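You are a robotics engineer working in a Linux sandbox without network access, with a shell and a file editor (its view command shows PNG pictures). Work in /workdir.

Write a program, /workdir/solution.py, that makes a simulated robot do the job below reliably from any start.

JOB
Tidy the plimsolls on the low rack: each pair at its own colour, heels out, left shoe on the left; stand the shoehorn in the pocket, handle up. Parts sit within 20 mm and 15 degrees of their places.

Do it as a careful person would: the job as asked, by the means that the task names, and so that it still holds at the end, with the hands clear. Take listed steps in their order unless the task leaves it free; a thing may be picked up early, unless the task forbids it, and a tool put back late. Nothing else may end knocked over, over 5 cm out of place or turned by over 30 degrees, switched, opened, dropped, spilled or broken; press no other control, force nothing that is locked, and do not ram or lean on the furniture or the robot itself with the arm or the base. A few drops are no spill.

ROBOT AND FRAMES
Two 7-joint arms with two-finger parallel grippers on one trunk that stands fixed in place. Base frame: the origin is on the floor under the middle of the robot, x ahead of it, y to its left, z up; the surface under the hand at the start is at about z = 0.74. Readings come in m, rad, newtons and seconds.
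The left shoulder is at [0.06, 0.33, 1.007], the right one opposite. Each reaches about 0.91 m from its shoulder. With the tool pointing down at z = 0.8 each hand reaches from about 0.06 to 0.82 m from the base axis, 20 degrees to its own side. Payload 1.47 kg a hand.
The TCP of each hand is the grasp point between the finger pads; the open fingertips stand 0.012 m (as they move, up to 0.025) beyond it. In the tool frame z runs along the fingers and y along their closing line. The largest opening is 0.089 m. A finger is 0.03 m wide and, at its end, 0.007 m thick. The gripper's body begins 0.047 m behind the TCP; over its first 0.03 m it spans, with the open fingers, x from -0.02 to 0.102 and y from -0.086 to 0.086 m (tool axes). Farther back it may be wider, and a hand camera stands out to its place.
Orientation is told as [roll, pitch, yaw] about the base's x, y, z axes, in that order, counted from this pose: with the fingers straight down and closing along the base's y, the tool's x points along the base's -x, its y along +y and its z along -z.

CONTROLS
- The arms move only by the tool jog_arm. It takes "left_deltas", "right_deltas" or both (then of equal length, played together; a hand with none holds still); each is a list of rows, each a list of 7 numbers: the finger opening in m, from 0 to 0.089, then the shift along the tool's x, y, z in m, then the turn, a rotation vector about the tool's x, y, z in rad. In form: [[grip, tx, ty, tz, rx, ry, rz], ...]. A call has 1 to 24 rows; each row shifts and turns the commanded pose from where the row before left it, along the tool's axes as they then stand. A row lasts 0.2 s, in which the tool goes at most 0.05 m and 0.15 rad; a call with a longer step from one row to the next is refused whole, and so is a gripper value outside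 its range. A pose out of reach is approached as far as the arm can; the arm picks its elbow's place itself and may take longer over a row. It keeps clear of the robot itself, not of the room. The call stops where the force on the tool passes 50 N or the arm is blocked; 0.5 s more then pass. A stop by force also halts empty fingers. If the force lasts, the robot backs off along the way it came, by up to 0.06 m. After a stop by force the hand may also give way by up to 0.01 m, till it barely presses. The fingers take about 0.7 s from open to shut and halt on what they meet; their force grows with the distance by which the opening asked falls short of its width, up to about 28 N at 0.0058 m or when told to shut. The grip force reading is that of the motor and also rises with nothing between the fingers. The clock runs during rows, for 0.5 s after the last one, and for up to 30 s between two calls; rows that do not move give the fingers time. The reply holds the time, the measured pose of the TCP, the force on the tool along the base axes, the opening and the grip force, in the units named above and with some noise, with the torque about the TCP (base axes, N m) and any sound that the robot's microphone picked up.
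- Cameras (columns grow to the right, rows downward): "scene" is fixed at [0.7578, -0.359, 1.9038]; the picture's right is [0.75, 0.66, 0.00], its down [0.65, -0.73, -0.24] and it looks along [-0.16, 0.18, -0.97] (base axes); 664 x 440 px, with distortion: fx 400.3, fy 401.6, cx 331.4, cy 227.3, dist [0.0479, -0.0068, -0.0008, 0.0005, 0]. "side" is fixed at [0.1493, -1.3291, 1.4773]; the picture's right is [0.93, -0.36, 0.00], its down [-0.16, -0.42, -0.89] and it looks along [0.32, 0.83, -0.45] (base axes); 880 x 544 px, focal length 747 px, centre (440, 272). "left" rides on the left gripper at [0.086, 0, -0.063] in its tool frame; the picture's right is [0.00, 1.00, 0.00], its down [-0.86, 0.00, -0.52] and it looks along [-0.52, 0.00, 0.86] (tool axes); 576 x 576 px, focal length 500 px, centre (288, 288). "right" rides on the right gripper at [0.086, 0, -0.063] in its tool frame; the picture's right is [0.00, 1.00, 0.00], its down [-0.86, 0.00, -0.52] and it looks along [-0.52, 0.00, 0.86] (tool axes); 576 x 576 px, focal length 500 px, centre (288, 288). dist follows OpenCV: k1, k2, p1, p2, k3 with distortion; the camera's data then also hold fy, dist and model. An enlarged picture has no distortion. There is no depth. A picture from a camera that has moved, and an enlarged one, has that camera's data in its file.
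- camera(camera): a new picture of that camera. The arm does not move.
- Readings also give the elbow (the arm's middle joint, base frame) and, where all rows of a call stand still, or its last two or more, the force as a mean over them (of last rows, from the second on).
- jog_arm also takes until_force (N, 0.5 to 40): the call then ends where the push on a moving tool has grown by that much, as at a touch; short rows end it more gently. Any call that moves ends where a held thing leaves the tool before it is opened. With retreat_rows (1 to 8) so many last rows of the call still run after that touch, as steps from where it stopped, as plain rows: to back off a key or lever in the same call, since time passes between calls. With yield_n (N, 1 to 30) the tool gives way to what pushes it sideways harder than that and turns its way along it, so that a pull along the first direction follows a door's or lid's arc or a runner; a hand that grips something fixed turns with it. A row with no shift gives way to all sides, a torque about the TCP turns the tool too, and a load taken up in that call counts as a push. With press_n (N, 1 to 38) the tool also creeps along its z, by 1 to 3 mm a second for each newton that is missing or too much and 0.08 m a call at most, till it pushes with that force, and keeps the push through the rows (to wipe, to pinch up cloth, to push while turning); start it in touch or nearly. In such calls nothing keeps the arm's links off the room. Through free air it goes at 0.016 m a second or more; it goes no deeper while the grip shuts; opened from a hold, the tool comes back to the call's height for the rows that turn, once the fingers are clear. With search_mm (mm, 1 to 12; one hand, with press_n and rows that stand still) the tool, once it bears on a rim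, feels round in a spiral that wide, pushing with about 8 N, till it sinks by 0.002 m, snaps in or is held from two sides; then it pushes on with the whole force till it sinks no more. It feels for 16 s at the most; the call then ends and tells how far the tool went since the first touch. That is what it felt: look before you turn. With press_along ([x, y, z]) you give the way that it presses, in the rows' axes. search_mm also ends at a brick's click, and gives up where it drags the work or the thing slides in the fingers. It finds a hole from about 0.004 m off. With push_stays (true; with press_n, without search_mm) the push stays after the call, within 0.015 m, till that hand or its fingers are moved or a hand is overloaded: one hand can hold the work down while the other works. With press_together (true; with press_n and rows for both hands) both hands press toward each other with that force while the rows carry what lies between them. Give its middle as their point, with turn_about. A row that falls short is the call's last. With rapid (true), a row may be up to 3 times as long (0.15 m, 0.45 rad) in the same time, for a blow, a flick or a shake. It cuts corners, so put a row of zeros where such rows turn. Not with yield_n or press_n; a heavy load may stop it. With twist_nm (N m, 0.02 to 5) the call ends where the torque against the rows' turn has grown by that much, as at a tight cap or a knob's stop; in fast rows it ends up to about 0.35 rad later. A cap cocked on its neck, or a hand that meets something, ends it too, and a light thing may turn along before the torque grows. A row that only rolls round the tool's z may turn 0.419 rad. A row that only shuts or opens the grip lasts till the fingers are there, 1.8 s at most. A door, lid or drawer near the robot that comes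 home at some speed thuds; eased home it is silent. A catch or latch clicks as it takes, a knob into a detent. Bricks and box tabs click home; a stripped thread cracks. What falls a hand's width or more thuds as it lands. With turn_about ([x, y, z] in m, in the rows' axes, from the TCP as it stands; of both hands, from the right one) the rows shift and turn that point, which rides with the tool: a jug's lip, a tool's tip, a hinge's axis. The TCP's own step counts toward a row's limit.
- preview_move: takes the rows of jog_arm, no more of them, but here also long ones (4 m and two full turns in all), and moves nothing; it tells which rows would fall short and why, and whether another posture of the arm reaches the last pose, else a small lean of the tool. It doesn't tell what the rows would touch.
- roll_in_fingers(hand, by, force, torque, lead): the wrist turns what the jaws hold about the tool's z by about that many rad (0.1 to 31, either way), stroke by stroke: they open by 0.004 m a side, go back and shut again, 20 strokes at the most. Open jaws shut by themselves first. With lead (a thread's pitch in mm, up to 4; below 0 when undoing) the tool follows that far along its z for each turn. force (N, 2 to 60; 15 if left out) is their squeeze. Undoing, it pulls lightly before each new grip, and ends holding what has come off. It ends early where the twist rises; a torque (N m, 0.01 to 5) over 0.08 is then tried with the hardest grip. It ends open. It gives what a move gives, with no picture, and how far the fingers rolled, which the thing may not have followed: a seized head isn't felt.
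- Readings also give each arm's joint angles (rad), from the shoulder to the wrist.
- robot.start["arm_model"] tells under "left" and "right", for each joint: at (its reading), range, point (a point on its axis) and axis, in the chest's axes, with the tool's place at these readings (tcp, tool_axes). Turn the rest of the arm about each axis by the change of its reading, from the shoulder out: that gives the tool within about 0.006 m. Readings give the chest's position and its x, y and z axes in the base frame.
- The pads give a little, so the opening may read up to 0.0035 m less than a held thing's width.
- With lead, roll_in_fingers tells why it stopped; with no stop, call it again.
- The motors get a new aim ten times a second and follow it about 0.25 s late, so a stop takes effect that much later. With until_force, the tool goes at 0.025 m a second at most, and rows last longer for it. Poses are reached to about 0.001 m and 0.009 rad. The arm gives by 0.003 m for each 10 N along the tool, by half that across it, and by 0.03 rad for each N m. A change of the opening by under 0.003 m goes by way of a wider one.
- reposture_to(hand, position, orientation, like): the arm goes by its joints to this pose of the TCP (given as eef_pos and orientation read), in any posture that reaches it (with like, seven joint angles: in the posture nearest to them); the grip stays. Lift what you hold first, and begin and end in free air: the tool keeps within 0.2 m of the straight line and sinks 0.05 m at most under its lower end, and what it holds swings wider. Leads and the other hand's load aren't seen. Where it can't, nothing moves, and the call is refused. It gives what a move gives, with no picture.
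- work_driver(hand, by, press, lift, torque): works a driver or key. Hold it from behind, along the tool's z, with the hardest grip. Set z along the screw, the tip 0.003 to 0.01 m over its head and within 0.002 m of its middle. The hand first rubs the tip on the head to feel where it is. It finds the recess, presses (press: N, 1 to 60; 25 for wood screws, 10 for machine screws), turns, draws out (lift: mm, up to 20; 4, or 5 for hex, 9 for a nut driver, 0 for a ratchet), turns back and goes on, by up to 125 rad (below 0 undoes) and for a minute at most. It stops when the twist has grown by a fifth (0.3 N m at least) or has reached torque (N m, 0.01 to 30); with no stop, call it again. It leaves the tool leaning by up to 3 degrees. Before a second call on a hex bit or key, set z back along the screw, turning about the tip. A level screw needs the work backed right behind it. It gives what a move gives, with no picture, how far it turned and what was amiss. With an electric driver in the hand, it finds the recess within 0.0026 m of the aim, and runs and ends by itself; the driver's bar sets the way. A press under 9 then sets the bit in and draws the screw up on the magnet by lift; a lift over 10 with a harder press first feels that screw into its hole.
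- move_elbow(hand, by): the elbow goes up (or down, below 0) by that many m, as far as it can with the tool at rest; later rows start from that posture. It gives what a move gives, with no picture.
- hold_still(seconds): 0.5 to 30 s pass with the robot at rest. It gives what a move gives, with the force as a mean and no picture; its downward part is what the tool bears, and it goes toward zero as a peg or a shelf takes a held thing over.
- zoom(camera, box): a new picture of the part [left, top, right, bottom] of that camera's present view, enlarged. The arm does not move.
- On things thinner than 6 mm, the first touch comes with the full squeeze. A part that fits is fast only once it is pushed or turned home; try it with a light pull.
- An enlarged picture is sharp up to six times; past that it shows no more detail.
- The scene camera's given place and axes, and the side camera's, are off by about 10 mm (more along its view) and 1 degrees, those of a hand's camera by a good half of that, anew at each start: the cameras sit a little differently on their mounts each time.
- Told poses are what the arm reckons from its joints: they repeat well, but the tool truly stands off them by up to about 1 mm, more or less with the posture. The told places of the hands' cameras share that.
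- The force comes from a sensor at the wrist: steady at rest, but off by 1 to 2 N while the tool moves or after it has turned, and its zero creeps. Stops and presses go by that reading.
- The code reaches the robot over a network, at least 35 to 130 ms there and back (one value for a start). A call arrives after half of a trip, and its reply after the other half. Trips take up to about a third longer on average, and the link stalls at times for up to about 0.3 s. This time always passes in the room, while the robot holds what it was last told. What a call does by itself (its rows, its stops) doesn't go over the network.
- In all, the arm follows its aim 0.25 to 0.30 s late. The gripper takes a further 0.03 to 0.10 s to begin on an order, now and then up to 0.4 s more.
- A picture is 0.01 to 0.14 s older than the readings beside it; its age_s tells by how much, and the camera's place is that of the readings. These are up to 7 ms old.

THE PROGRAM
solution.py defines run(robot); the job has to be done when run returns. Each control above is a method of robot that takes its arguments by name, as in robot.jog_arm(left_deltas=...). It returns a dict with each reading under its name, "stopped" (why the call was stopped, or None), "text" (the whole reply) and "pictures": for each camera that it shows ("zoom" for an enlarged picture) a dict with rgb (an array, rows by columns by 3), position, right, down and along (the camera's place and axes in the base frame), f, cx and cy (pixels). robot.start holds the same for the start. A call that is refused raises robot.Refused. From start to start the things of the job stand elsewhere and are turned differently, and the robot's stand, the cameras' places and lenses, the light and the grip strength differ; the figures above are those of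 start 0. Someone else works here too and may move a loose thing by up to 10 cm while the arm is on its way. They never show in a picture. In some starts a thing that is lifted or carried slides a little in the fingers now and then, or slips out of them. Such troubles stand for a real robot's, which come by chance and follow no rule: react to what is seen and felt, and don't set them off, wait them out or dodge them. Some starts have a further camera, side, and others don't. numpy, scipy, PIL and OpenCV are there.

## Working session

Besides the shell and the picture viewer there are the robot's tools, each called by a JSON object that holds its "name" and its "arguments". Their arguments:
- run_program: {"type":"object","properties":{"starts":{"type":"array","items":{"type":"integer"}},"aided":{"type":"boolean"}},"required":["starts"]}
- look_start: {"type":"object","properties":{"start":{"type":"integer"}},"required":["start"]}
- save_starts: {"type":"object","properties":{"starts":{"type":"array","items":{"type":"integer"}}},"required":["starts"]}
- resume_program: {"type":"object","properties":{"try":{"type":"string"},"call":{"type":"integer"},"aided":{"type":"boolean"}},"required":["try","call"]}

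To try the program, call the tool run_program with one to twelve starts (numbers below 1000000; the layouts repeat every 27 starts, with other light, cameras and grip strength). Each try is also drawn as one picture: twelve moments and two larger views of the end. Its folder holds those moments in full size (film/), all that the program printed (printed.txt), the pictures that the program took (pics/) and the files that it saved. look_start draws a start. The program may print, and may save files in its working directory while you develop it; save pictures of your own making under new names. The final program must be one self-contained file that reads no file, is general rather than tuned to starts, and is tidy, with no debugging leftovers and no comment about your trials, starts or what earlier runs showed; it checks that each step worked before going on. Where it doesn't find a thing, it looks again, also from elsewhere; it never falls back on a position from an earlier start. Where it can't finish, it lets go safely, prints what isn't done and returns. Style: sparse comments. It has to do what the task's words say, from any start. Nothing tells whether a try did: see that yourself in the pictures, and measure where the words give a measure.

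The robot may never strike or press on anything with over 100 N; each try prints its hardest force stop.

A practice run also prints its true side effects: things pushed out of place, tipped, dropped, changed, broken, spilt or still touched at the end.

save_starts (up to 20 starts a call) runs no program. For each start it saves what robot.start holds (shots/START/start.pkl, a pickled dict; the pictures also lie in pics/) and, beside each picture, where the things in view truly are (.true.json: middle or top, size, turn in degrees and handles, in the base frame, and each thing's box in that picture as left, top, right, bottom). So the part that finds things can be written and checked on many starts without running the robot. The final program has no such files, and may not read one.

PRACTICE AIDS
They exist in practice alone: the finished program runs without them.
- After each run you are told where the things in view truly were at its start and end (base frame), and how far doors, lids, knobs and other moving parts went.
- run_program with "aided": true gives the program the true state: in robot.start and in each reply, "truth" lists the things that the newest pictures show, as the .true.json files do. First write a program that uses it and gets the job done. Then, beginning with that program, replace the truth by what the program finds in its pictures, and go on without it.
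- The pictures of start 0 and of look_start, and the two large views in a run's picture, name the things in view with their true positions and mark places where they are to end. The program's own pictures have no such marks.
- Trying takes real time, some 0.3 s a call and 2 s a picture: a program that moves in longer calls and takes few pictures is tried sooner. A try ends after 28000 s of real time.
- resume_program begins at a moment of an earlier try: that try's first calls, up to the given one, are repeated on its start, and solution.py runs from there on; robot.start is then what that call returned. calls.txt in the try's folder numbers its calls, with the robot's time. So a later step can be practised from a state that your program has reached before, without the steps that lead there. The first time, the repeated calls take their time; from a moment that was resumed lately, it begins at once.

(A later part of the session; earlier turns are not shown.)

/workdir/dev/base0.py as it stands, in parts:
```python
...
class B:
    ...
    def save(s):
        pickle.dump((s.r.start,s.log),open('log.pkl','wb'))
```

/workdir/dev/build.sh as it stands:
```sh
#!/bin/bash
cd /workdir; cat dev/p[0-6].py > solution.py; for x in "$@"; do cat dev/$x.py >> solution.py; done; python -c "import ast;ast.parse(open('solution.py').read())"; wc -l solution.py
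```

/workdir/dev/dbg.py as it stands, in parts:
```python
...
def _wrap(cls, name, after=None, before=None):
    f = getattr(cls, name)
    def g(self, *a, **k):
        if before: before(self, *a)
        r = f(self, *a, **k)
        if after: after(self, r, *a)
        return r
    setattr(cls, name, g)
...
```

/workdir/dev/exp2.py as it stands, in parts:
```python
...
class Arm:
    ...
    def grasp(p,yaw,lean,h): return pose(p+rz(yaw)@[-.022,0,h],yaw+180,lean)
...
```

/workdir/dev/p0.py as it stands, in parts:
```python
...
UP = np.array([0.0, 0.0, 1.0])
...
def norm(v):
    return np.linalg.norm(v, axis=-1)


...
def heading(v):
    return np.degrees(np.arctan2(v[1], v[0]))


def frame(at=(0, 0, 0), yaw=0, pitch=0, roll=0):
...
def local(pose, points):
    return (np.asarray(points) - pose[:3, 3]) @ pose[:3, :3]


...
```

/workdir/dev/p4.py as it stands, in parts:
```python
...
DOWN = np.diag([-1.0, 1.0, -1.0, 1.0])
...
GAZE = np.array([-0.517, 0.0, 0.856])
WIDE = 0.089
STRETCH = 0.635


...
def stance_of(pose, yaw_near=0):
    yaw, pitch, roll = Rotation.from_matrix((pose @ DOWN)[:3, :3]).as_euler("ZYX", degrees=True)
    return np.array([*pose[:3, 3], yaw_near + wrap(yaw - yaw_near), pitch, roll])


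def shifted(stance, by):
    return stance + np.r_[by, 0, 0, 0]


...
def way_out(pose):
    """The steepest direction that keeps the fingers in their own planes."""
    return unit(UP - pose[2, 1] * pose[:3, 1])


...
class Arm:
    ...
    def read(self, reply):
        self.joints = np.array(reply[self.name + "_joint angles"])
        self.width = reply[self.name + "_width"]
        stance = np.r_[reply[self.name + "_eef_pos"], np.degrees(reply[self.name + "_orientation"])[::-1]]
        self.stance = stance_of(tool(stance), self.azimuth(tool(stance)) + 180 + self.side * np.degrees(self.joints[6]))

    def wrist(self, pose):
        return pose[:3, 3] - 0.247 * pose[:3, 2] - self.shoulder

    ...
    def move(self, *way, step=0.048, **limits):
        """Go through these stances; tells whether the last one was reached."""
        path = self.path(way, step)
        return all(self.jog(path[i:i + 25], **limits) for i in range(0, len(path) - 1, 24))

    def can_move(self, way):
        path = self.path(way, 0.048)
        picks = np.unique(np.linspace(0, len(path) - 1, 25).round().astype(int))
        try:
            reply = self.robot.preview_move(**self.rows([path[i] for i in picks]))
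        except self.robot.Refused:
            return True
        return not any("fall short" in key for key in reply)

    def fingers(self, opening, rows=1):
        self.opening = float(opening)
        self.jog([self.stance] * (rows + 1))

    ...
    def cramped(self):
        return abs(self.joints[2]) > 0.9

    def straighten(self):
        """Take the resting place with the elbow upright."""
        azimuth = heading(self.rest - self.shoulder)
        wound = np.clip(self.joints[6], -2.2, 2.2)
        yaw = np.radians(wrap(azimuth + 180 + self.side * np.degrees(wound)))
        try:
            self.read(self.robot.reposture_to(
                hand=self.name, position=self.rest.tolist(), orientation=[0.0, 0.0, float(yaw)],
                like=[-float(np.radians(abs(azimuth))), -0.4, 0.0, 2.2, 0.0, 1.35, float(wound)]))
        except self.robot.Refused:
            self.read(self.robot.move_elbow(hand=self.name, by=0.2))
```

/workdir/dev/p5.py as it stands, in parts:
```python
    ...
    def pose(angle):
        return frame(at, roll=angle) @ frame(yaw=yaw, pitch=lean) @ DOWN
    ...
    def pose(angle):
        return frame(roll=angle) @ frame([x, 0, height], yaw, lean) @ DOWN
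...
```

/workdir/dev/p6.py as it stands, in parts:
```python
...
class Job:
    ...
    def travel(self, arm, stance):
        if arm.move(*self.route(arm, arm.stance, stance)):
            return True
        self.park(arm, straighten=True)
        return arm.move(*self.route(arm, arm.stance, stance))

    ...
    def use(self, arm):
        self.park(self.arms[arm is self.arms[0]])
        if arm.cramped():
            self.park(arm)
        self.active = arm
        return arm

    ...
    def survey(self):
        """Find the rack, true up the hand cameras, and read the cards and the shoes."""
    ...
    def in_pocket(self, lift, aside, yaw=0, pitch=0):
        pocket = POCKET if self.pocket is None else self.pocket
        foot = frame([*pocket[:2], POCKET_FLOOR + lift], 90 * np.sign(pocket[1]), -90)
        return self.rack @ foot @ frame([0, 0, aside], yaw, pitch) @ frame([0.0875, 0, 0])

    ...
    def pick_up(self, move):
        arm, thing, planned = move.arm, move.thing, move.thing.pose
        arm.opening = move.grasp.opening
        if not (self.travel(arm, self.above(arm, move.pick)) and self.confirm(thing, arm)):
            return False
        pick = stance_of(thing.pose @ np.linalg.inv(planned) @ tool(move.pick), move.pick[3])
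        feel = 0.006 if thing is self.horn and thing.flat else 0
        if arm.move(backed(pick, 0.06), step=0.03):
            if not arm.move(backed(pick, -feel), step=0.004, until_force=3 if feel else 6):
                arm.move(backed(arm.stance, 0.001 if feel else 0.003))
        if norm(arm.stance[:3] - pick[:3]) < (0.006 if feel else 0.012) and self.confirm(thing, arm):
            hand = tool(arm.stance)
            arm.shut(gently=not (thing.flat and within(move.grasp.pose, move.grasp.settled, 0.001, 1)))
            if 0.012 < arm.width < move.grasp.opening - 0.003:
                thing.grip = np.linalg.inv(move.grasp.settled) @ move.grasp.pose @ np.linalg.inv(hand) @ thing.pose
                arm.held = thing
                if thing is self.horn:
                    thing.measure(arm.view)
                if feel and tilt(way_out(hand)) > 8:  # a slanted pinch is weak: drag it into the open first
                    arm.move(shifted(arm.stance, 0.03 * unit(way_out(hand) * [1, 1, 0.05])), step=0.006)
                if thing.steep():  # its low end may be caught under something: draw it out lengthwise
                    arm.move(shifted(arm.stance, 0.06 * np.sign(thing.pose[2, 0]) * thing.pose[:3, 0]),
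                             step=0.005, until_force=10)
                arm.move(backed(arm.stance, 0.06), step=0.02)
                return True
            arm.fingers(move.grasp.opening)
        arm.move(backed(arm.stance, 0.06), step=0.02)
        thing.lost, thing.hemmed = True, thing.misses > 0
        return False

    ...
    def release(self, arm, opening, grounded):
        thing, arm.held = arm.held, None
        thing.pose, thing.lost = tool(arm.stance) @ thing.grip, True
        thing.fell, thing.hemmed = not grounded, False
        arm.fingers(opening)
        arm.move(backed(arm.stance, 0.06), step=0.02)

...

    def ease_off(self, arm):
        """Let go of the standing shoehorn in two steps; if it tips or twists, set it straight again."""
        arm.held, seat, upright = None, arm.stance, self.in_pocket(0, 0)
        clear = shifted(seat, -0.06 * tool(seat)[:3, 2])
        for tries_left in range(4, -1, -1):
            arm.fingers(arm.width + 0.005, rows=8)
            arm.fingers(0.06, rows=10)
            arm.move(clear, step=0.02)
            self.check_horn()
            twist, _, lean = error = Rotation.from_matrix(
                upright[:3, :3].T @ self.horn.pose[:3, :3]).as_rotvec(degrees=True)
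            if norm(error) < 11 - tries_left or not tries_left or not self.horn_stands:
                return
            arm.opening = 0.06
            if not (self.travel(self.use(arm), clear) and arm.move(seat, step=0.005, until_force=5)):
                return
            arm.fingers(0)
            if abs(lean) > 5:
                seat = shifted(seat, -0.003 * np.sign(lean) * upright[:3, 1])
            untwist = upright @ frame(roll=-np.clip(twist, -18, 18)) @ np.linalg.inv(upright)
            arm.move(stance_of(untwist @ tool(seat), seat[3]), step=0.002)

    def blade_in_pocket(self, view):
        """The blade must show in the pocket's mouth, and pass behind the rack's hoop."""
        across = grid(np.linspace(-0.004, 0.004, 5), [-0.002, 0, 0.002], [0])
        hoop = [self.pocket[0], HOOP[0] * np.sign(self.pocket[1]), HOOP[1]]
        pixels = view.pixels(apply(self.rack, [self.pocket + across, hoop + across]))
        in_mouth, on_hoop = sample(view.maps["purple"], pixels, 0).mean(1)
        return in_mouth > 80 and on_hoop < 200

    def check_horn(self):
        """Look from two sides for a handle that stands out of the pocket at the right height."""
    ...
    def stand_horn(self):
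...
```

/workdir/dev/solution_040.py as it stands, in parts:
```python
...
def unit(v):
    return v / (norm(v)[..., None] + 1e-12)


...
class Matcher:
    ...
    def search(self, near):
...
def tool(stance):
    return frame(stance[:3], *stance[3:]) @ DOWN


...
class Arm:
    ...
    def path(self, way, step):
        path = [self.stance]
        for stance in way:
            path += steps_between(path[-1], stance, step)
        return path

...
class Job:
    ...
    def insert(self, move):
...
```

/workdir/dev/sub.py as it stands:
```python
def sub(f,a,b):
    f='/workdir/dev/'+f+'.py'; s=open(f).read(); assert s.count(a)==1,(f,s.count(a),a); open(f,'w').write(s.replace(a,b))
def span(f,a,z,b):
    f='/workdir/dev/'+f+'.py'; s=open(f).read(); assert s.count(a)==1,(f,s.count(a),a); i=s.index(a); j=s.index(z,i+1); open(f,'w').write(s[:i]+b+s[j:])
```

```bash
cd /workdir && grep -n "class Horn" -A 125 dev/p2.py; grep -n "def ring_twist" -A 30 dev/p*.py | head -60
```

```text
133:class Horn(Thing):
134-    def __init__(self):
135-        x = np.r_[-87.5, -87, -85, -80:85:5, 85, 87.5][:, None]
136-        half, thick = (np.interp(x, HORN_LINES[0], line) for line in HORN_LINES[1:])
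137-        angle = np.radians(np.arange(0, 360, 20))
138-        angle = np.arctan2(np.sqrt(thick) * np.sin(angle), np.sqrt(half) * np.cos(angle))
139-        rings = np.stack([x + 0 * angle, half * np.cos(angle), thick * np.sin(angle)], -1)
140-        super().__init__("shoehorn", "glossy purple", rings, np.full(angle.shape, "glossy purple"))
141-        self.widths = None
142-
143-    def measure(self, view):
144-        """Note its outline as it lies on the table between the fingers."""
145-        self.widths = HORN_LINES[0] / 1000, HORN_LINES[1] / 500
146-        edges = blade_edges(view, view.maps["red"] < 100)
147-        if edges is not None:
148-            along, widths = blade_widths(view, edges, self.pose)
149-            plausible = abs(widths - np.interp(along, *self.widths)) < 0.008
150-            if plausible.mean() > 0.8:
151-                self.widths = along[plausible], widths[plausible]
152-
153-    def regauge(self, view, hand):
154-        """Correct its grip where the outline shows that it has slid between the pads."""
155-        edges = blade_edges(view, view.maps["purple"] > 127)
156-        if edges is None:
157-            return False
158-
159-        def slid(s):
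160-            return self.grip @ frame([0.055 + s[0], 0, s[1]], pitch=s[2]) @ frame([-0.055, 0, 0])
161-
162-        def errors(s):
163-            along, widths = blade_widths(view, edges, hand @ slid(s))
164-            return np.r_[widths * (1 + s[3]) - np.interp(along, *self.widths), [s[1] / 20, s[3] / 500] * 20]
165-
166-        fit = min((least_squares(errors, [0, 0, pitch, 0], x_scale=[0.001, 0.001, 1, 0.01],
167-                                 loss="soft_l1", f_scale=0.0003) for pitch in (0, -20, 20)), key=lambda f: f.cost)
168-        if np.median(abs(fit.fun)) > 0.001:
169-            return False
170-        if norm(apply(slid(fit.x), self.points[0]) - apply(self.grip, self.points[0])) > 0.0055:
171-            self.grip = slid(fit.x)
172-        return True
173-
174-    def lying(self, spot):
175-        return spot @ frame([0, 0, 0.007], pitch=-2)
176-
177-    def matched(self, pose):
178-        flat = pose[2, 3] < TABLE + 0.014 and abs(tilt(pose[:, 0]) - 88) < 8 and abs(pose[2, 2]) > 0.5
179-        self.found(self.lying(frame([*pose[:2, 3], TABLE], heading(pose[:, 0]))) if flat else pose, flat)
180-
181-    def releases(self, spot):
182-        for roll in [0] if self.flat else [0, 180, 55, -55, 125, -125]:
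183-            yield 150 * bool(roll % 180), self.rolled(spot, roll)
184-
185-
186-def blade_edges(view, mask):
187-    """Left and right edge of the shoehorn between the fingers, in each row of the picture above them."""
188-    mask = mask[:345]
189-    middle = 200 + int(np.convolve(mask[150:, 200:376].sum(0), np.hanning(60), "same").argmax())
190-    left, right = np.argmin(mask[:, middle::-1], 1), np.argmin(mask[:, middle:], 1)
191-    rows = np.flatnonzero(np.minimum(left, right) > 10)
192-    if len(rows) < 60:
193-        return None
194-    rough = np.stack([np.c_[middle - left[rows], rows], np.c_[middle + right[rows], rows]])
195-    offsets = np.arange(-3, 4)
196-    steps = norm(np.diff([np.float32(sample(view.rgb, rough + [d, 0])) for d in offsets], axis=0)) ** 2 + 0.1
197-    return rough + np.tensordot(offsets[1:] - 0.5, steps / steps.sum(0), 1)[..., None] * [1, 0]
198-
199-
200-def blade_widths(view, edges, pose):
201-    """Places along a shoehorn in that pose, and how wide it seems at each."""
202-    left, right = local(pose, view.on_plane(edges, pose[:3, 3], pose[:3, 2]))
203-    return (left + right)[:, 0] / 2, abs(left - right)[:, 1]
204-
205-
206-def ring_twist(views, pose):
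207-    """How far a standing shoehorn is turned about its length from that pose, by the outline of its ring."""
208-    angles = np.radians(np.arange(-115, 116, 10))
209-    spokes = np.c_[np.cos(angles), np.sin(angles), 0 * angles]
210-    maps = [cv2.GaussianBlur(np.float32(view.maps["glossy purple"]), (0, 0), 2) for view in views]
211-
212-    def errors(x):
213-        ring = pose @ frame(x[:3], roll=x[3])
214-        core, outward = apply(ring, 0.009 * spokes), spokes @ ring[:3, :3].T
215-        shades = []
216-        for view, purple in zip(views, maps):
217-            aside = unit(np.cross(np.cross(ring[:3, 2], outward), core - view.at))
218-            outline = core + x[4] * aside * np.sign((aside * outward).sum(1, keepdims=True))
219-            shades.append(map_coordinates(purple, view.pixels(outline).T[::-1], order=1))
220-        return np.concatenate(shades) - 127
221-
222-    return least_squares(errors, [0.0768, 0, 0, 0, 0.0025], x_scale=[0.001, 0.001, 0.001, 5, 0.001]).x[3]
223-
224-
225-class Matcher:
226-    """Finds the pose in which a thing best explains some views.
227-
228-    `decoys` are point clouds of other things of the same colour; they count as unknown.
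229-    `part` picks the points of the thing that are not hidden.
230-    """
231-
232-    def __init__(self, thing, views, decoys=(), part=slice(None)):
233-        self.thing, self.views = thing, views
234-        paints, layer = np.unique(thing.paint, return_inverse=True)
235-        self.surface = np.float32(thing.points - thing.middle)[part], np.float32(thing.normals)[part], layer[part]
236-        self.atlases, self.traces = [], []
237-        for view in views:
238-            maps = dict(view.maps)
239-            maps["gum"] = np.uint8(0.9 * cv2.add(maps["orange"], maps["yellow"]) * self.dull(view))
240-            cap = np.full_like(maps["gum"], 255)
241-            for cloud in decoys:
242-                if view.shows(cloud).any():
243-                    cv2.fillConvexPoly(cap, cv2.convexHull(np.int32(view.pixels(cloud).clip(-3000, 3000))), 90)
244-            maps[thing.colour] = np.minimum(maps[thing.colour], cap)
245-            maps["mixed"] = cv2.add(maps[thing.colour], maps["white"])
246-            self.atlases.append(np.vstack([np.pad(maps[p], 2, constant_values=90) for p in paints]))
247-            trace = np.max([maps[p] for p in paints if p in (thing.colour, "gum")], 0)
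248-            self.traces.append(cv2.GaussianBlur(trace, (0, 0), 7))
249-
250-    @staticmethod
251-    def dull(view):
252-        light = view.rgb.max(2)
253-        return light < 0.85 * np.percentile(light, 80)
254-
255-    def likeness(self, turns, centres, every=1, rim=0.0025):
256-        points, normals, layer = (values[::every] for values in self.surface)
257-        total = 0
258-        for view, atlas in zip(self.views, self.atlases):
dev/p2.py:206:def ring_twist(views, pose):
dev/p2.py-207-    """How far a standing shoehorn is turned about its length from that pose, by the outline of its ring."""
dev/p2.py-208-    angles = np.radians(np.arange(-115, 116, 10))
dev/p2.py-209-    spokes = np.c_[np.cos(angles), np.sin(angles), 0 * angles]
dev/p2.py-210-    maps = [cv2.GaussianBlur(np.float32(view.maps["glossy purple"]), (0, 0), 2) for view in views]
dev/p2.py-211-
dev/p2.py-212-    def errors(x):
dev/p2.py-213-        ring = pose @ frame(x[:3], roll=x[3])
dev/p2.py-214-        core, outward = apply(ring, 0.009 * spokes), spokes @ ring[:3, :3].T
dev/p2.py-215-        shades = []
dev/p2.py-216-        for view, purple in zip(views, maps):
dev/p2.py-217-            aside = unit(np.cross(np.cross(ring[:3, 2], outward), core - view.at))
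dev/p2.py-218-            outline = core + x[4] * aside * np.sign((aside * outward).sum(1, keepdims=True))
dev/p2.py-219-            shades.append(map_coordinates(purple, view.pixels(outline).T[::-1], order=1))
dev/p2.py-220-        return np.concatenate(shades) - 127
dev/p2.py-221-
dev/p2.py-222-    return least_squares(errors, [0.0768, 0, 0, 0, 0.0025], x_scale=[0.001, 0.001, 0.001, 5, 0.001]).x[3]
dev/p2.py-223-
dev/p2.py-224-
dev/p2.py-225-class Matcher:
dev/p2.py-226-    """Finds the pose in which a thing best explains some views.
dev/p2.py-227-
dev/p2.py-228-    `decoys` are point clouds of other things of the same colour; they count as unknown.
dev/p2.py-229-    `part` picks the points of the thing that are not hidden.
dev/p2.py-230-    """
dev/p2.py-231-
dev/p2.py-232-    def __init__(self, thing, views, decoys=(), part=slice(None)):
dev/p2.py-233-        self.thing, self.views = thing, views
dev/p2.py-234-        paints, layer = np.unique(thing.paint, return_inverse=True)
dev/p2.py-235-        self.surface = np.float32(thing.points - thing.middle)[part], np.float32(thing.normals)[part], layer[part]
dev/p2.py-236-        self.atlases, self.traces = [], []
```

```bash
cd /workdir && cat dev/x2.py dev/x3.py | cut -c1-200; cat > dev/s1.py <<'E'
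import glob,re,numpy as np,sys
sys.path.insert(0,'/workdir/dev')
import solution_040 as S
rows=[]
pat=re.compile(r'#(\d+)\s+jog_ (\w) \d+ \[(.*?)\] \[(.*?)\] j \[(.*?)\]')
for f in sorted(glob.glob('/workdir/runs/0[2-4]*/trace.txt')):
    mv='';prev={'l':1,'r':1}
    for l in open(f):
        if 'MOVE' in l: mv=l.split('MOVE')[1].strip()[:130]
        m=pat.search(l)
        if not m: continue
        p,o,j=(np.array(m.group(i).split(),float) for i in (3,4,5))
        side=1 if m.group(2)=='l' else -1
        T=S.tool(np.r_[p,o]); w=T[:3,3]-.247*T[:3,2]-[.06,.33*side,1.007]
        rad=S.unit(w*[1,1,0]); lean=np.degrees(np.arctan2(T[:3,2]@rad,-T[2,2]))
        lat=np.degrees(np.arcsin(T[:3,2]@np.cross([0,0,1],rad)))
        rows.append([np.hypot(*w[:2]),w[2],lean,lat,*j])
        if j[5]<0 and prev[m.group(2)]>=0: print(f[14:-10],m.group(1),m.group(2),np.round(rows[-1][:4],2),j,mv)
        prev[m.group(2)]=j[5]
R=np.array(rows); np.save('/tmp/R.npy',R); print(R.shape)
E
python dev/s1.py | cut -c1-260 | tail -40
```

```text
def _hs():
    t = [t for t in _S["truth"] if t["name"] == "shoehorn"]
    if not t: return "?"
    t = t[0]; d = (local(_J[0].rack, t["centre"]) - _J[0].pocket) * 1000
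    return "x%.0f y%.0f tw%.0f t%d" % (d[0], d[1], (t["yaw"] - heading(_J[0].rack[:, 0])) % 180 - 90, t["tilt"])
_J = []
_wrap(Job, "check_horn", after=lambda j, r: _log("REL end", _hs(), Rotation.from_matrix((np.linalg.inv(j.in_pocket(0, 0)) @ j.horn.pose)[:3, :3]).as_rotvec(degrees=True).round()))
def _work(j):
    _J.append(j); j.survey(); j.stand_horn()
Job.work = _work
Job.finish = lambda j: None


_pu = Job.pick_up
def _pick(j, m):
    if m.thing is j.horn or not m.thing.flat or _RN.random() > 0.45: return _pu(j, m)
    for a in _RN.permutation([-55, -45, -35, -22, 20, 32, 42]):
        pose = tool(m.pick) @ np.linalg.inv(swung([0, 0, a]))
        s = [s for _, same, s in j.stances(pose, m.grasp.opening, j.obstacles(m.thing)) if same is m.arm and abs(s[3] - m.pick[3]) < 90]
        if s:
            _ev("SWING", a); _N["swing"] += 1
            r = _pu(j, m._replace(pick=s[0]))
            if r: m.arm.move(j.above(m.arm, s[0])); m.thing.grip = np.linalg.inv(m.grasp.settled)
            return r
    return _pu(j, m)
Job.pick_up = _pick
022_start80 53 r [ 2.800e-01 -1.000e-02  2.154e+01 -5.010e+00] [ 0.3  0.1 -0.5  2.6 -1.9 -0.1  0.3] shoehorn right [ 0.032  0.     0.    22.   ] cost 224 [-0.151 -0.436  0.007] y-91 t2 -> [-0.2   -0.1    0.007] y-90 t2 real 81
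023_start80 53 r [ 2.800e-01 -1.000e-02  2.153e+01 -5.060e+00] [ 0.3  0.1 -0.5  2.6 -1.9 -0.1  0.3] shoehorn right [ 0.032  0.     0.    22.   ] cost 224 [-0.151 -0.436  0.007] y-91 t2 -> [-0.2   -0.1    0.007] y-90 t2 real 80
024_start80 53 r [ 2.800e-01 -1.000e-02  2.172e+01 -3.710e+00] [ 0.3  0.1 -0.5  2.6 -2.  -0.1  0.3] shoehorn right [ 0.032  0.     0.    22.   ] cost 224 [-0.151 -0.437  0.007] y-91 t2 -> [-0.2   -0.1    0.007] y-90 t2 real 65
025_start11750 99 r [ 0.37  0.04 28.99 -4.47] [ 0.3  0.2 -0.5  2.6 -0.5 -0.1  0.3] white R plimsoll right [ -0.012  -0.001   0.045 180.     28.     -8.   ] cost 270 [0.    0.048 0.045] y-3 t0 -> [-0.002 -0.469  0.
025_start11750 605 l [  0.34   0.08  39.3  -14.53] [ 1.3 -0.3 -1.4  2.7  0.2 -0.2 -0.5] blue L plimsoll left [ -0.014  -0.      0.044 180.      5.      0.   ] cost 315 [0.015 0.3   0.07 ] y2 t36 -> [-0.19  0.25  0.  ] 
025_start15740 357 r [ 2.800e-01 -1.000e-02  2.154e+01 -5.010e+00] [-2.  -0.1  2.   2.9 -0.2 -0.2 -1.3] shoehorn right [ 0.032  0.     0.    22.   ] cost 223 [-0.151 -0.436  0.007] y-91 t2 -> [-0.2   -0.1    0.007] y-90 t2 real 815
026_start11750 142 l [ 0.38  0.06 32.87 -3.26] [-0.3  0.2  0.3  2.5  0.6 -0.1 -2.3] blue R plimsoll left [ -0.014  -0.008   0.029 180.      5.     90.   ] cost 307 [0.02  0.269 0.042] y-90 t57 -> [-0.193 -0.     0.
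026_start11750 149 l [2.500e-01 1.000e-02 3.761e+01 3.588e+01] [-0.6 -0.9  1.4  2.9 -0.8 -0.4  0.2] blue R plimsoll left [ -0.014  -0.008   0.029 180.      5.     90.   ] cost 307 [0.02  0.269 0.042] y-90 t57 -> [-0.193 -0.     0.
027_start11750 100 r [ 0.37  0.04 28.88 -5.18] [ 0.3  0.1 -0.5  2.6 -0.5 -0.1  0.3] white R plimsoll right [ -0.012  -0.001   0.045 180.     28.     -8.   ] cost 265 [0.    0.047 0.045] y-3 t0 -> [-0.002 -0.469  0.
027_start11750 308 r [ 3.800e-01  2.000e-02  3.297e+01 -8.810e+00] [ 0.9  0.3 -0.8  2.5 -0.7 -0.2 -2.2] orange L plimsoll right [ -0.014   0.003   0.042 180.      8.      0.   ] cost 142 [-0.001 -0.297  0.045] y-179 t0 -> [-0.175 -0.1
027_start14980 97 r [ 4.300e-01  4.000e-02  4.808e+01 -1.614e+01] [ 1.1  0.6 -1.   2.3 -0.4 -0.3  0.7] white L plimsoll right [ -0.012   0.005   0.045 180.     28.     -8.   ] cost 382 [-0.175  0.2    0.   ] y90 t0 -> [-0.002 -0.39  
027_start14980 152 r [ 0.44  0.07 41.43 -8.83] [ 0.5  0.3 -0.6  2.2 -0.6 -0.1  0.6] white R plimsoll right [ -0.012  -0.001   0.045 180.     28.     -8.   ] cost 434 [-0.174  0.199  0.   ] y89 t0 -> [-0.002 -0.469 
027_start14980 404 l [ 0.44  0.07 39.95 -2.29] [-0.2  0.3  0.2  2.3  0.1 -0.1 -0.1] blue R plimsoll left [ -0.014  -0.003   0.042 180.      8.      0.   ] cost 190 [-0.174 -0.01   0.   ] y-94 t0 -> [-0.002  0.218  
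032_start40001 110 r [ 0.33  0.08 39.08  1.53] [ 0.1 -0.  -0.4  2.7 -0.3 -0.2 -0.1] white R plimsoll right [ -0.012  -0.001   0.045 180.     18.     -8.   ] cost 216 [0.001 0.047 0.045] y-2 t0 -> [-0.002 -0.469  0.
032_start42011 439 r [ 2.800e-01 -1.000e-02  2.157e+01 -4.850e+00] [-2.  -0.1  2.1  2.9 -0.2 -0.2 -1.2] shoehorn right [ 0.032  0.     0.    22.   ] cost 224 [-0.152 -0.436  0.007] y-91 t2 -> [-0.2   -0.1    0.007] y-90 t2 real 1076
041_start63017 61 r [ 2.800e-01 -1.000e-02  2.154e+01 -5.010e+00] [-2.  -0.1  2.   2.9 -0.2 -0.2 -1.2] shoehorn right [ 0.032  0.     0.    22.   ] cost 314 [-0.151 -0.436  0.007] y-91 t2 -> [-0.204 -0.25   0.007] y90 t2 real 823
(11679, 11)
```

```bash
cd /workdir && python - <<'E'
import sys; sys.path.insert(0,'dev')
from sub import *
span('p4','''    def straighten(self):''','''        except self.robot.Refused:
            self.read(self.robot.move_elbow''','''    def straighten(self):
        """Take the resting place with the elbow upright; a wrist that is bent backward is first stretched out."""
        azimuth = heading(self.rest - self.shoulder)
        wound = float(np.clip(self.joints[6], -2.2, 2.2))
        hand = frame(-HAND * UP, 180 + self.side * np.degrees(wound)) @ DOWN
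        try:
            for swing in (-1, 0) if self.joints[5] < 0 else (0,):
                stance = stance_of(frame(self.rest + HAND * UP, azimuth, np.degrees(swing)) @ hand)
                self.read(self.robot.reposture_to(
                    hand=self.name, position=stance[:3].tolist(), orientation=np.radians(stance[:2:-1]).tolist(),
                    like=[-float(np.radians(abs(azimuth))), -0.4, 0.0, 2.2, 0.0, 1.35 + swing, wound]))
''')
sub('p4','WIDE = 0.089\n','WIDE = 0.089\nHAND = 0.247\n')
sub('p4','pose[:3, 3] - 0.247 * pose[:3, 2]','pose[:3, 3] - HAND * pose[:3, 2]')
E
cat > dev/x4.py <<'E'

def _work(j):
    a = j.arms[1]; a.opening = 0
    a.straighten(); print(a.joints.round(2), a.stance.round(2), a.width)
Job.work = _work
Job.finish = lambda j: None
E
dev/build.sh dbg x4; sed -n '66,71p' runs/041_start63017/calls.txt | cut -c1-150; sed -n '360,370p' runs/040_start63017/calls.txt | cut -c1-150; grep -c . runs/041_start63017/calls.txt; grep -n repost runs/041_start63017/calls.txt | cut -c1-120
```

```text
1711 solution.py
66 112.8 s jog_arm
67 114.0 s jog_arm
68 115.2 s jog_arm
69 116.2 s jog_arm
70 116.2 s camera
71 117.1 s preview_move
360 599.6 s camera
361 601.3 s jog_arm
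362 603.8 s jog_arm
363 605.3 s jog_arm
364 609.2 s jog_arm
365 614.1 s jog_arm
366 615.0 s move_elbow
367 617.0 s jog_arm
368 622.5 s jog_arm
369 623.7 s jog_arm
370 625.3 s jog_arm
549
37:37 63.6 s reposture_to
157:157 267.3 s reposture_to
344:344 570.4 s reposture_to
397:397 664.5 s reposture_to
419:419 712.9 s reposture_to
427:427 728.3 s reposture_to
441:441 753.9 s reposture_to
527:527 912.2 s reposture_to
546:546 946.7 s reposture_to
```

{"name": "resume_program", "arguments": {"try": "040_start63017", "call": 365}}

```text
start 63017: the program ran to its end; ended at 617 s after 1 calls; force stops 0; side effects: none; picture: runs/042_start63017/film.png
truly, at the start (base frame, m): low plimsoll rack middle [0.59, 0.167, 0.806], turned 89.0 degrees; yellow plimsoll middle [0.593, 0.03, 0.819], turned -179.0 degrees; yellow plimsoll middle [0.605, 0.546, 0.819], turned -2.0 degrees; blue plimsoll middle [0.598, -0.065, 0.819], turned -2.0 degrees; blue plimsoll middle [0.594, -0.142, 0.819], turned -3.0 degrees; pink plimsoll middle [0.593, -0.316, 0.819], turned 1.0 degrees; pink plimsoll middle [0.599, 0.28, 0.819], turned 178.0 degrees; green plimsoll middle [0.607, 0.623, 0.819], turned 1.0 degrees; green plimsoll middle [0.588, -0.236, 0.819], turned -179.0 degrees; orange plimsoll middle [0.604, 0.451, 0.819], turned -1.0 degrees; orange plimsoll middle [0.601, 0.374, 0.819], turned -3.0 degrees; white plimsoll middle [0.598, 0.2, 0.818], turned -2.0 degrees; white plimsoll middle [0.594, 0.108, 0.819], turned 177.0 degrees; shoehorn middle [0.438, -0.278, 0.747], turned -92.0 degrees
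truly, at the end (base frame, m): low plimsoll rack middle [0.59, 0.167, 0.806], turned 89.0 degrees; yellow plimsoll middle [0.59, -0.318, 0.819], turned -180.0 degrees; yellow plimsoll middle [0.59, -0.236, 0.819], turned 178.0 degrees; blue plimsoll middle [0.593, -0.143, 0.819], turned -179.0 degrees; blue plimsoll middle [0.594, -0.062, 0.819], turned 178.0 degrees; pink plimsoll middle [0.594, 0.031, 0.819], turned 180.0 degrees; pink plimsoll middle [0.597, 0.108, 0.819], turned 178.0 degrees; green plimsoll middle [0.6, 0.197, 0.819], turned 180.0 degrees; green plimsoll middle [0.6, 0.28, 0.819], turned 178.0 degrees; orange plimsoll middle [0.603, 0.372, 0.819], turned -180.0 degrees; orange plimsoll middle [0.604, 0.452, 0.819], turned 178.0 degrees; white plimsoll middle [0.605, 0.545, 0.818], turned -180.0 degrees; white plimsoll middle [0.605, 0.626, 0.819], turned 178.0 degrees; shoehorn middle [0.411, -0.277, 0.747], turned -15.0 degrees
[-0.64 -0.64  0.02  2.34  0.01  1.44  2.19] [ 0.3  -0.5   1.06 18.39 -0.11  0.11] 0.0
{'straighten': 1} real 64 events 0
```

```bash
cd /workdir && cat runs/042_start63017/trace.txt | cut -c1-200; cat runs/040_start63017/printed.txt; cat > dev/x4.py <<'E'

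def _work(j):
    a = j.arms[1]; a.opening = 0
    print([(b.joints.round(2), b.stance.round(2), b.width) for b in j.arms])
    a.straighten(); print(a.joints.round(2), a.stance.round(2), a.width)
Job.work = _work
Job.finish = lambda j: None
E
dev/build.sh dbg x4; sed -n '405,412p' runs/041_start63017/calls.txt; tail -4 runs/042_start63017/calls.txt
```

```text
  617 #1     repo r 0 [ 0.299 -0.5    1.06 ] [18. -0.  0.] j [-0.6 -0.6  0.   2.3  0.   1.4  2.2] w 0.0 F [-0.1, 0.4, -0.4] 
The blue R plimsoll needs another try.
The shoehorn needs another try.
The shoehorn needs another try.
The shoehorn slipped out of the fingers.
All plimsolls and the shoehorn are in place.
1712 solution.py
405 675.9 s jog_arm
406 678.3 s jog_arm
407 679.9 s jog_arm
408 683.7 s jog_arm
409 688.6 s jog_arm
410 689.6 s move_elbow
411 691.4 s jog_arm
412 697.0 s jog_arm
363 605.1 s jog_arm
364 612.2 s jog_arm
365 615.1 s jog_arm
366 616.9 s reposture_to
```

{"name": "resume_program", "arguments": {"try": "041_start63017", "call": 409}}

```text
start 63017: the program ran to its end; ended at 692 s after 2 calls; force stops 1, the hardest at 50 N; side effects: none; picture: runs/043_start63017/film.png
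truly, at the start (base frame, m): low plimsoll rack middle [0.59, 0.167, 0.806], turned 89.0 degrees; yellow plimsoll middle [0.593, 0.03, 0.819], turned -179.0 degrees; yellow plimsoll middle [0.605, 0.546, 0.819], turned -2.0 degrees; blue plimsoll middle [0.598, -0.065, 0.819], turned -2.0 degrees; blue plimsoll middle [0.594, -0.142, 0.819], turned -3.0 degrees; pink plimsoll middle [0.593, -0.316, 0.819], turned 1.0 degrees; pink plimsoll middle [0.599, 0.28, 0.819], turned 178.0 degrees; green plimsoll middle [0.607, 0.623, 0.819], turned 1.0 degrees; green plimsoll middle [0.588, -0.236, 0.819], turned -179.0 degrees; orange plimsoll middle [0.604, 0.451, 0.819], turned -1.0 degrees; orange plimsoll middle [0.601, 0.374, 0.819], turned -3.0 degrees; white plimsoll middle [0.598, 0.2, 0.818], turned -2.0 degrees; white plimsoll middle [0.594, 0.108, 0.819], turned 177.0 degrees; shoehorn middle [0.438, -0.278, 0.747], turned -92.0 degrees
truly, at the end (base frame, m): low plimsoll rack middle [0.59, 0.167, 0.806], turned 89.0 degrees; yellow plimsoll middle [0.59, -0.318, 0.819], turned -180.0 degrees; yellow plimsoll middle [0.59, -0.236, 0.819], turned 178.0 degrees; blue plimsoll middle [0.593, -0.143, 0.819], turned -179.0 degrees; blue plimsoll middle [0.594, -0.062, 0.819], turned 178.0 degrees; pink plimsoll middle [0.594, 0.031, 0.819], turned 180.0 degrees; pink plimsoll middle [0.597, 0.108, 0.819], turned 178.0 degrees; green plimsoll middle [0.6, 0.197, 0.819], turned 180.0 degrees; green plimsoll middle [0.6, 0.28, 0.819], turned 178.0 degrees; orange plimsoll middle [0.603, 0.372, 0.819], turned -180.0 degrees; orange plimsoll middle [0.604, 0.452, 0.819], turned 178.0 degrees; white plimsoll middle [0.605, 0.545, 0.818], turned -180.0 degrees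; white plimsoll middle [0.605, 0.626, 0.819], turned 178.0 degrees; shoehorn middle [0.417, -0.25, 0.747], turned 174.0 degrees
[(array([-0.39, -0.64, -0.17,  2.33, -0.1 ,  1.45, -1.99]), array([ 0.3 ,  0.5 ,  1.06, 95.23,  0.34,  0.11]), 0.0888), (array([-2.79, -1.31,  1.63,  0.86, -1.9 , -1.63,  2.88]), array([  0.61,  -0.37,   0.89, 165.07,   2.23,   6.3 ]), 0.0)]
[-0.64 -0.64  0.02  2.34  0.01  1.44  2.19] [ 0.3  -0.5   1.06 18.74 -0.17 -0.23] 0.0
{'straighten': 1} real 134 events 0
```

```bash
cd /workdir && cat runs/043_start63017/trace.txt | cut -c1-200; cat > dev/x4.py <<'E'

def _work(j):
    a = j.arms[1]; a.opening = 0.029
    y = a.stance[3] + 92
    a.move(np.array([0.403,-0.31,0.831,y-92,-2,22]), step=0.02)
    a.move(np.array([0.403,-0.31,0.80,y-92,-2,22]), np.array([0.385,-0.31,0.785,y-92,-2,24]), np.array([0.374,-0.31,0.831,y-92,-2,22]), step=0.01)
    a.move(np.array([0.374,-0.31,0.943,y-92,-2,22]), np.array([0.386,-0.162,0.943,y-199,-2,15]), step=0.03)
    a.move(np.array([0.3,-0.5,1.06,y-266,0,0]), step=0.03)
    print(a.joints.round(2), a.stance.round(2), a.width)
    a.straighten(); print(a.joints.round(2), a.stance.round(2), a.width)
Job.work = _work
Job.finish = lambda j: None
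E
dev/build.sh dbg x4
```

```text
  690 #1     repo r 0 [ 0.469 -0.62   1.173] [ 33. -30. -52.] j [-0.6 -0.5  0.   2.4  0.   0.2  2.2] w 0.0 F [0.5, 0.4, -0.5] 
  692 #2     repo r 0 [ 0.3   -0.499  1.06 ] [19. -0. -0.] j [-0.6 -0.6  0.   2.3  0.   1.4  2.2] w 0.0 F [0.3, 0.5, -0.1] 
1717 solution.py
```

{"name": "resume_program", "arguments": {"try": "041_start63017", "call": 404}}

```text
start 63017: the program ran to its end; ended at 689 s after 5 calls; force stops 0; side effects: none; picture: runs/044_start63017/film.png
truly, at the start (base frame, m): low plimsoll rack middle [0.59, 0.167, 0.806], turned 89.0 degrees; yellow plimsoll middle [0.593, 0.03, 0.819], turned -179.0 degrees; yellow plimsoll middle [0.605, 0.546, 0.819], turned -2.0 degrees; blue plimsoll middle [0.598, -0.065, 0.819], turned -2.0 degrees; blue plimsoll middle [0.594, -0.142, 0.819], turned -3.0 degrees; pink plimsoll middle [0.593, -0.316, 0.819], turned 1.0 degrees; pink plimsoll middle [0.599, 0.28, 0.819], turned 178.0 degrees; green plimsoll middle [0.607, 0.623, 0.819], turned 1.0 degrees; green plimsoll middle [0.588, -0.236, 0.819], turned -179.0 degrees; orange plimsoll middle [0.604, 0.451, 0.819], turned -1.0 degrees; orange plimsoll middle [0.601, 0.374, 0.819], turned -3.0 degrees; white plimsoll middle [0.598, 0.2, 0.818], turned -2.0 degrees; white plimsoll middle [0.594, 0.108, 0.819], turned 177.0 degrees; shoehorn middle [0.438, -0.278, 0.747], turned -92.0 degrees
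truly, at the end (base frame, m): low plimsoll rack middle [0.59, 0.167, 0.806], turned 89.0 degrees; yellow plimsoll middle [0.59, -0.318, 0.819], turned -180.0 degrees; yellow plimsoll middle [0.59, -0.236, 0.819], turned 178.0 degrees; blue plimsoll middle [0.593, -0.143, 0.819], turned -179.0 degrees; blue plimsoll middle [0.594, -0.062, 0.819], turned 178.0 degrees; pink plimsoll middle [0.594, 0.031, 0.819], turned 180.0 degrees; pink plimsoll middle [0.597, 0.108, 0.819], turned 178.0 degrees; green plimsoll middle [0.6, 0.197, 0.819], turned 180.0 degrees; green plimsoll middle [0.6, 0.28, 0.819], turned 178.0 degrees; orange plimsoll middle [0.603, 0.372, 0.819], turned -180.0 degrees; orange plimsoll middle [0.604, 0.452, 0.819], turned 178.0 degrees; white plimsoll middle [0.605, 0.545, 0.818], turned -180.0 degrees; white plimsoll middle [0.605, 0.626, 0.819], turned 178.0 degrees; shoehorn middle [0.438, -0.278, 0.747], turned -92.0 degrees
[ 0.15 -0.77 -0.52  2.32 -0.35  1.52  1.28] [ 0.3  -0.5   1.06 94.08  0.11  0.  ] 0.0283
[-0.63 -0.63  0.01  2.33  0.01  1.44  1.27] [ 0.3  -0.5   1.06 71.51 -0.11 -0.  ] 0.0283
{'straighten': 1} real 136 events 0
```

```bash
cd /workdir && cat > dev/x4.py <<'E'

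def _work(j):
  for a in j.arms:
    a.straighten()
    for j5, j7 in ((-2.4, 3.0), (2.4, -3.0), (-2.7, -1.0), (2.7, 2.0)):
        az = heading(a.rest - a.shoulder)
        try:
            st = stance_of(frame(a.rest + HAND * UP, az, -62) @ frame(-HAND * UP, 180 + a.side * np.degrees(j7 + j5)) @ DOWN)
            a.read(a.robot.reposture_to(hand=a.name, position=st[:3].tolist(), orientation=np.radians(st[:2:-1]).tolist(), like=[-1., -.5, -.15 * j5, 2.4, j5, -.3, j7]))
            j1 = a.joints.round(1)
            a.move(stance_of(frame(a.rest, az + 180 + a.side * np.degrees(j7 + j5)) @ DOWN, a.stance[3]), step=0.02)
        except a.robot.Refused as e: print("ref", e); j1 = None
        j2 = a.joints.round(1)
        a.straighten(); print(a.name, j1, j2, a.joints.round(1))
Job.work = _work
Job.finish = lambda j: None
E
dev/build.sh dbg x4
```

```text
1721 solution.py
```

{"name": "resume_program", "arguments": {"try": "041_start63017", "call": 4}}

```text
start 63017: the program ran to its end; ended at 111 s after 32 calls; force stops 0; side effects: none; picture: runs/045_start63017/film.png
truly, at the start (base frame, m): low plimsoll rack middle [0.59, 0.167, 0.806], turned 89.0 degrees; yellow plimsoll middle [0.593, 0.03, 0.819], turned -179.0 degrees; yellow plimsoll middle [0.605, 0.546, 0.819], turned -2.0 degrees; blue plimsoll middle [0.598, -0.065, 0.819], turned -2.0 degrees; blue plimsoll middle [0.594, -0.142, 0.819], turned -3.0 degrees; pink plimsoll middle [0.593, -0.316, 0.819], turned 1.0 degrees; pink plimsoll middle [0.599, 0.28, 0.819], turned 178.0 degrees; green plimsoll middle [0.607, 0.623, 0.819], turned 1.0 degrees; green plimsoll middle [0.588, -0.236, 0.819], turned -179.0 degrees; orange plimsoll middle [0.604, 0.451, 0.819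], turned -1.0 degrees; orange plimsoll middle [0.601, 0.374, 0.819], turned -3.0 degrees; white plimsoll middle [0.598, 0.2, 0.818], turned -2.0 degrees; white plimsoll middle [0.594, 0.108, 0.819], turned 177.0 degrees; shoehorn middle [0.438, -0.278, 0.747], turned -92.0 degrees
truly, at the end (base frame, m): low plimsoll rack middle [0.59, 0.167, 0.806], turned 89.0 degrees; yellow plimsoll middle [0.593, 0.03, 0.819], turned -179.0 degrees; yellow plimsoll middle [0.605, 0.546, 0.819], turned -2.0 degrees; blue plimsoll middle [0.598, -0.065, 0.819], turned -2.0 degrees; blue plimsoll middle [0.594, -0.142, 0.819], turned -3.0 degrees; pink plimsoll middle [0.593, -0.316, 0.819], turned 1.0 degrees; pink plimsoll middle [0.599, 0.28, 0.819], turned 178.0 degrees; green plimsoll middle [0.607, 0.623, 0.819], turned 1.0 degrees; green plimsoll middle [0.588, -0.236, 0.819], turned -179.0 degrees; orange plimsoll middle [0.604, 0.451, 0.819], turned -1.0 degrees; orange plimsoll middle [0.601, 0.374, 0.819], turned -3.0 degrees; white plimsoll middle [0.598, 0.2, 0.818], turned -2.0 degrees; white plimsoll middle [0.594, 0.108, 0.819], turned 177.0 degrees; shoehorn middle [0.438, -0.278, 0.747], turned -92.0 degrees
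left [-1.5 -0.3  0.6  1.9 -2.4 -0.5  3. ] [-2.3 -0.7  1.1  2.  -2.6 -1.5  3. ] [-0.6 -0.6  0.   2.3  0.   1.4  2.2]
left [-1.3 -0.6  0.6  2.3  1.   0.3 -1.4] [-1.5 -0.8  0.6  2.3  0.4  1.5 -1. ] [-0.6 -0.6 -0.   2.3 -0.   1.4 -1. ]
left [-1.4 -0.3  0.5  1.9 -2.4 -0.5 -1.2] [-1.7 -0.2  0.9  1.9 -3.  -1.4 -0.8] [-0.6 -0.6 -0.   2.3 -0.   1.4 -0.8]
left [-0.2 -0.2 -0.3  1.8  2.8 -0.5  1.9] [-0.1 -0.1 -0.5  1.9  3.1 -1.4  1.6] [-0.7 -0.6  0.   2.3  0.   1.4  1.6]
right [-1.5 -0.3  0.6  1.9 -2.3 -0.6  3. ] [-2.3 -0.7  1.1  2.  -2.5 -1.6  3. ] [-0.6 -0.6  0.   2.3  0.   1.4  2.2]
right [-1.3 -0.6  0.6  2.3  1.   0.3 -1.4] [-1.4 -0.8  0.6  2.3  0.4  1.5 -1. ] [-0.6 -0.6 -0.   2.3 -0.   1.4 -1. ]
right [-1.4 -0.3  0.5  1.9 -2.4 -0.5 -1.2] [-1.7 -0.2  0.9  1.9 -3.  -1.4 -0.8] [-0.6 -0.6 -0.   2.3 -0.   1.4 -0.8]
right [-0.2 -0.2 -0.3  1.8  2.8 -0.5  1.9] [ 0.1 -0.1 -0.6  1.9  3.1 -1.4  1.7] [-0.6 -0.6  0.   2.3  0.   1.4  1.7]
{'straighten': 10} real 114 events 0
```

```bash
cd /workdir && python - <<'E'
import sys; sys.path.insert(0,'dev')
from sub import *
sub('p4','return abs(self.joints[2]) > 0.9','return abs(self.joints[2]) > 0.9 or self.joints[5] < 0')
sub('p6','''                    arm.move(shifted(arm.stance, 0.03 * unit(way_out(hand) * [1, 1, 0.05])), step=0.006)
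''','''                    arm.move(shifted(arm.stance, 0.03 * unit(way_out(hand) * [1, 1, 0.05])), step=0.006)
                    if not thing.misses:
                        self.release(arm, move.grasp.opening, grounded=True)
                        return False
''')
span('p6','''    def ease_off(self, arm):''','''    def blade_in_pocket''','''    def ease_off(self, arm):
        """Let go of the standing shoehorn in two steps; if it tips or twists, set it straight again."""
        arm.held, upright = None, self.in_pocket(0, 0)
        clear = shifted(arm.stance, -0.06 * tool(arm.stance)[:3, 2])
        seat = shifted(arm.stance, -0.004 * upright[:3, 2])

        def following(motion):
            return stance_of(upright @ motion @ np.linalg.inv(upright) @ tool(seat), seat[3])

        for tries_left in range(4, -1, -1):
            arm.fingers(arm.width + 0.005, rows=8)
            arm.fingers(0.06, rows=10)
            arm.move(clear, step=0.02)
            self.check_horn()
            offset = np.linalg.inv(upright) @ self.horn.pose
            twist, tip, lean = error = Rotation.from_matrix(offset[:3, :3]).as_rotvec(degrees=True)
            if norm(error) < 11 - tries_left or not tries_left or not self.horn_stands:
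                return
            arm.opening = 0.06
            grab = following(frame(offset[:3, 3] * [0, 0, 1], pitch=tip)) if tip > 2 else seat
            if not (self.travel(self.use(arm), clear) and arm.move(grab, step=0.005, until_force=5)):
                return
            arm.fingers(0)
            if abs(lean) > 5:
                seat = shifted(seat, -0.003 * np.sign(lean) * upright[:3, 1])
            arm.move(seat, following(frame(roll=-np.clip(twist, -18, 18))), step=0.002)

''')
E
cat > dev/x4.py <<'E'

def _hs():
    t = [t for t in _S["truth"] or [] if t["name"] == "shoehorn"]
    if not t: return "?"
    t = t[0]; d = (local(_J[0].rack, t["centre"]) - _J[0].pocket) * 1000
    return "x%.0f y%.0f z%.0f tw%.0f t%d" % (d[0], d[1], d[2], (t["yaw"] - heading(_J[0].rack[:, 0])) % 180 - 90, t["tilt"])
_J = []
_wrap(Job, "check_horn", after=lambda j, r: print(" chk", _hs(), Rotation.from_matrix((np.linalg.inv(j.in_pocket(0, 0)) @ j.horn.pose)[:3, :3]).as_rotvec(degrees=True).round(), end=";"))
_wrap(Arm, "fingers", after=lambda a, r, o: o == 0 and print(" w%.0f" % (1000 * a.width), end=""))
_eo = Job.ease_off
def _ease(j, arm):
    seat = arm.stance.copy(); up = j.in_pocket(0, 0)
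    for tip, lean, tw in ((9, 0, 0), (8, 6, 10), (8, -6, -10), (0, 0, 18)):
        foot = up @ frame([-0.0875, 0, 0.003 * (tip > 0)])
        T = foot @ frame(yaw=lean, pitch=tip, roll=tw) @ frame([0.0875, 0, 0]) @ np.linalg.inv(up) @ tool(seat)
        arm.held = None
        arm.move(stance_of(T, seat[3]), step=0.002)
        arm.fingers(0.06, rows=10)
        arm.move(seat, step=0.005)
        print("\nset", tip, lean, tw, end=":")
        _eo(j, arm)
        if not j.horn_stands: return
        arm.opening = 0.06
        if tw == 18: return
        j.travel(j.use(arm), shifted(seat, -0.06 * tool(seat)[:3, 2])); arm.move(seat, step=0.005); arm.fingers(0)
Job.ease_off = _ease
def _work(j):
    _J.append(j); j.survey(); j.stand_horn()
Job.work = _work
Job.finish = lambda j: None
E
dev/build.sh dbg x4
```

```text
1743 solution.py
```

{"name": "resume_program", "arguments": {"try": "040_start63017", "call": 341, "aided": true}}

```text
start 63017: the program ran to its end; ended at 966 s after 211 calls; force stops 0; side effects: none; picture: runs/046_start63017/film.png
truly, at the start (base frame, m): low plimsoll rack middle [0.59, 0.167, 0.806], turned 89.0 degrees; yellow plimsoll middle [0.593, 0.03, 0.819], turned -179.0 degrees; yellow plimsoll middle [0.605, 0.546, 0.819], turned -2.0 degrees; blue plimsoll middle [0.598, -0.065, 0.819], turned -2.0 degrees; blue plimsoll middle [0.594, -0.142, 0.819], turned -3.0 degrees; pink plimsoll middle [0.593, -0.316, 0.819], turned 1.0 degrees; pink plimsoll middle [0.599, 0.28, 0.819], turned 178.0 degrees; green plimsoll middle [0.607, 0.623, 0.819], turned 1.0 degrees; green plimsoll middle [0.588, -0.236, 0.819], turned -179.0 degrees; orange plimsoll middle [0.604, 0.451, 0.819], turned -1.0 degrees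; orange plimsoll middle [0.601, 0.374, 0.819], turned -3.0 degrees; white plimsoll middle [0.598, 0.2, 0.818], turned -2.0 degrees; white plimsoll middle [0.594, 0.108, 0.819], turned 177.0 degrees; shoehorn middle [0.438, -0.278, 0.747], turned -92.0 degrees
truly, at the end (base frame, m): low plimsoll rack middle [0.59, 0.167, 0.806], turned 89.0 degrees; yellow plimsoll middle [0.59, -0.318, 0.819], turned -180.0 degrees; yellow plimsoll middle [0.59, -0.236, 0.819], turned 178.0 degrees; blue plimsoll middle [0.593, -0.143, 0.819], turned -179.0 degrees; blue plimsoll middle [0.594, -0.062, 0.819], turned 178.0 degrees; pink plimsoll middle [0.594, 0.031, 0.819], turned 180.0 degrees; pink plimsoll middle [0.597, 0.108, 0.819], turned 178.0 degrees; green plimsoll middle [0.6, 0.197, 0.819], turned 180.0 degrees; green plimsoll middle [0.6, 0.28, 0.819], turned 178.0 degrees; orange plimsoll middle [0.603, 0.372, 0.819], turned -180.0 degrees; orange plimsoll middle [0.604, 0.452, 0.819], turned 178.0 degrees; white plimsoll middle [0.605, 0.545, 0.818], turned -180.0 degrees; white plimsoll middle [0.605, 0.626, 0.819], turned 178.0 degrees; shoehorn middle [0.604, 0.699, 0.839], turned 92.0 degrees
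 w18The shoehorn needs another try.
 w20 w20
set 9 0 0: chk x-1 y-8 z24 tw9 t8 [ 8.  7. -1.]; w20 chk x7 y3 z23 tw4 t9 [ 3. -3.  6.]; w21
set 8 6 10: chk x9 y-7 z23 tw13 t12 [14.  5.  7.]; w21 chk x-3 y2 z25 tw-8 t1 [-8.  2. -1.]; w20 chk x-3 y4 z24 tw0 t1 [-1. -1. -2.]; w21
set 8 -6 -10: chk x-9 y-8 z23 tw-3 t13 [-5.  9. -7.]; w21 chk x2 y4 z24 tw5 t1 [ 4. -1.  2.]; w20
set 0 0 18: chk x-0 y-0 z24 tw21 t2 [19. -1.  0.]; w20 chk x1 y4 z24 tw3 t3 [ 2. -1.  2.];{'straighten': 3, 'moves': 3} real 510 events 1
```

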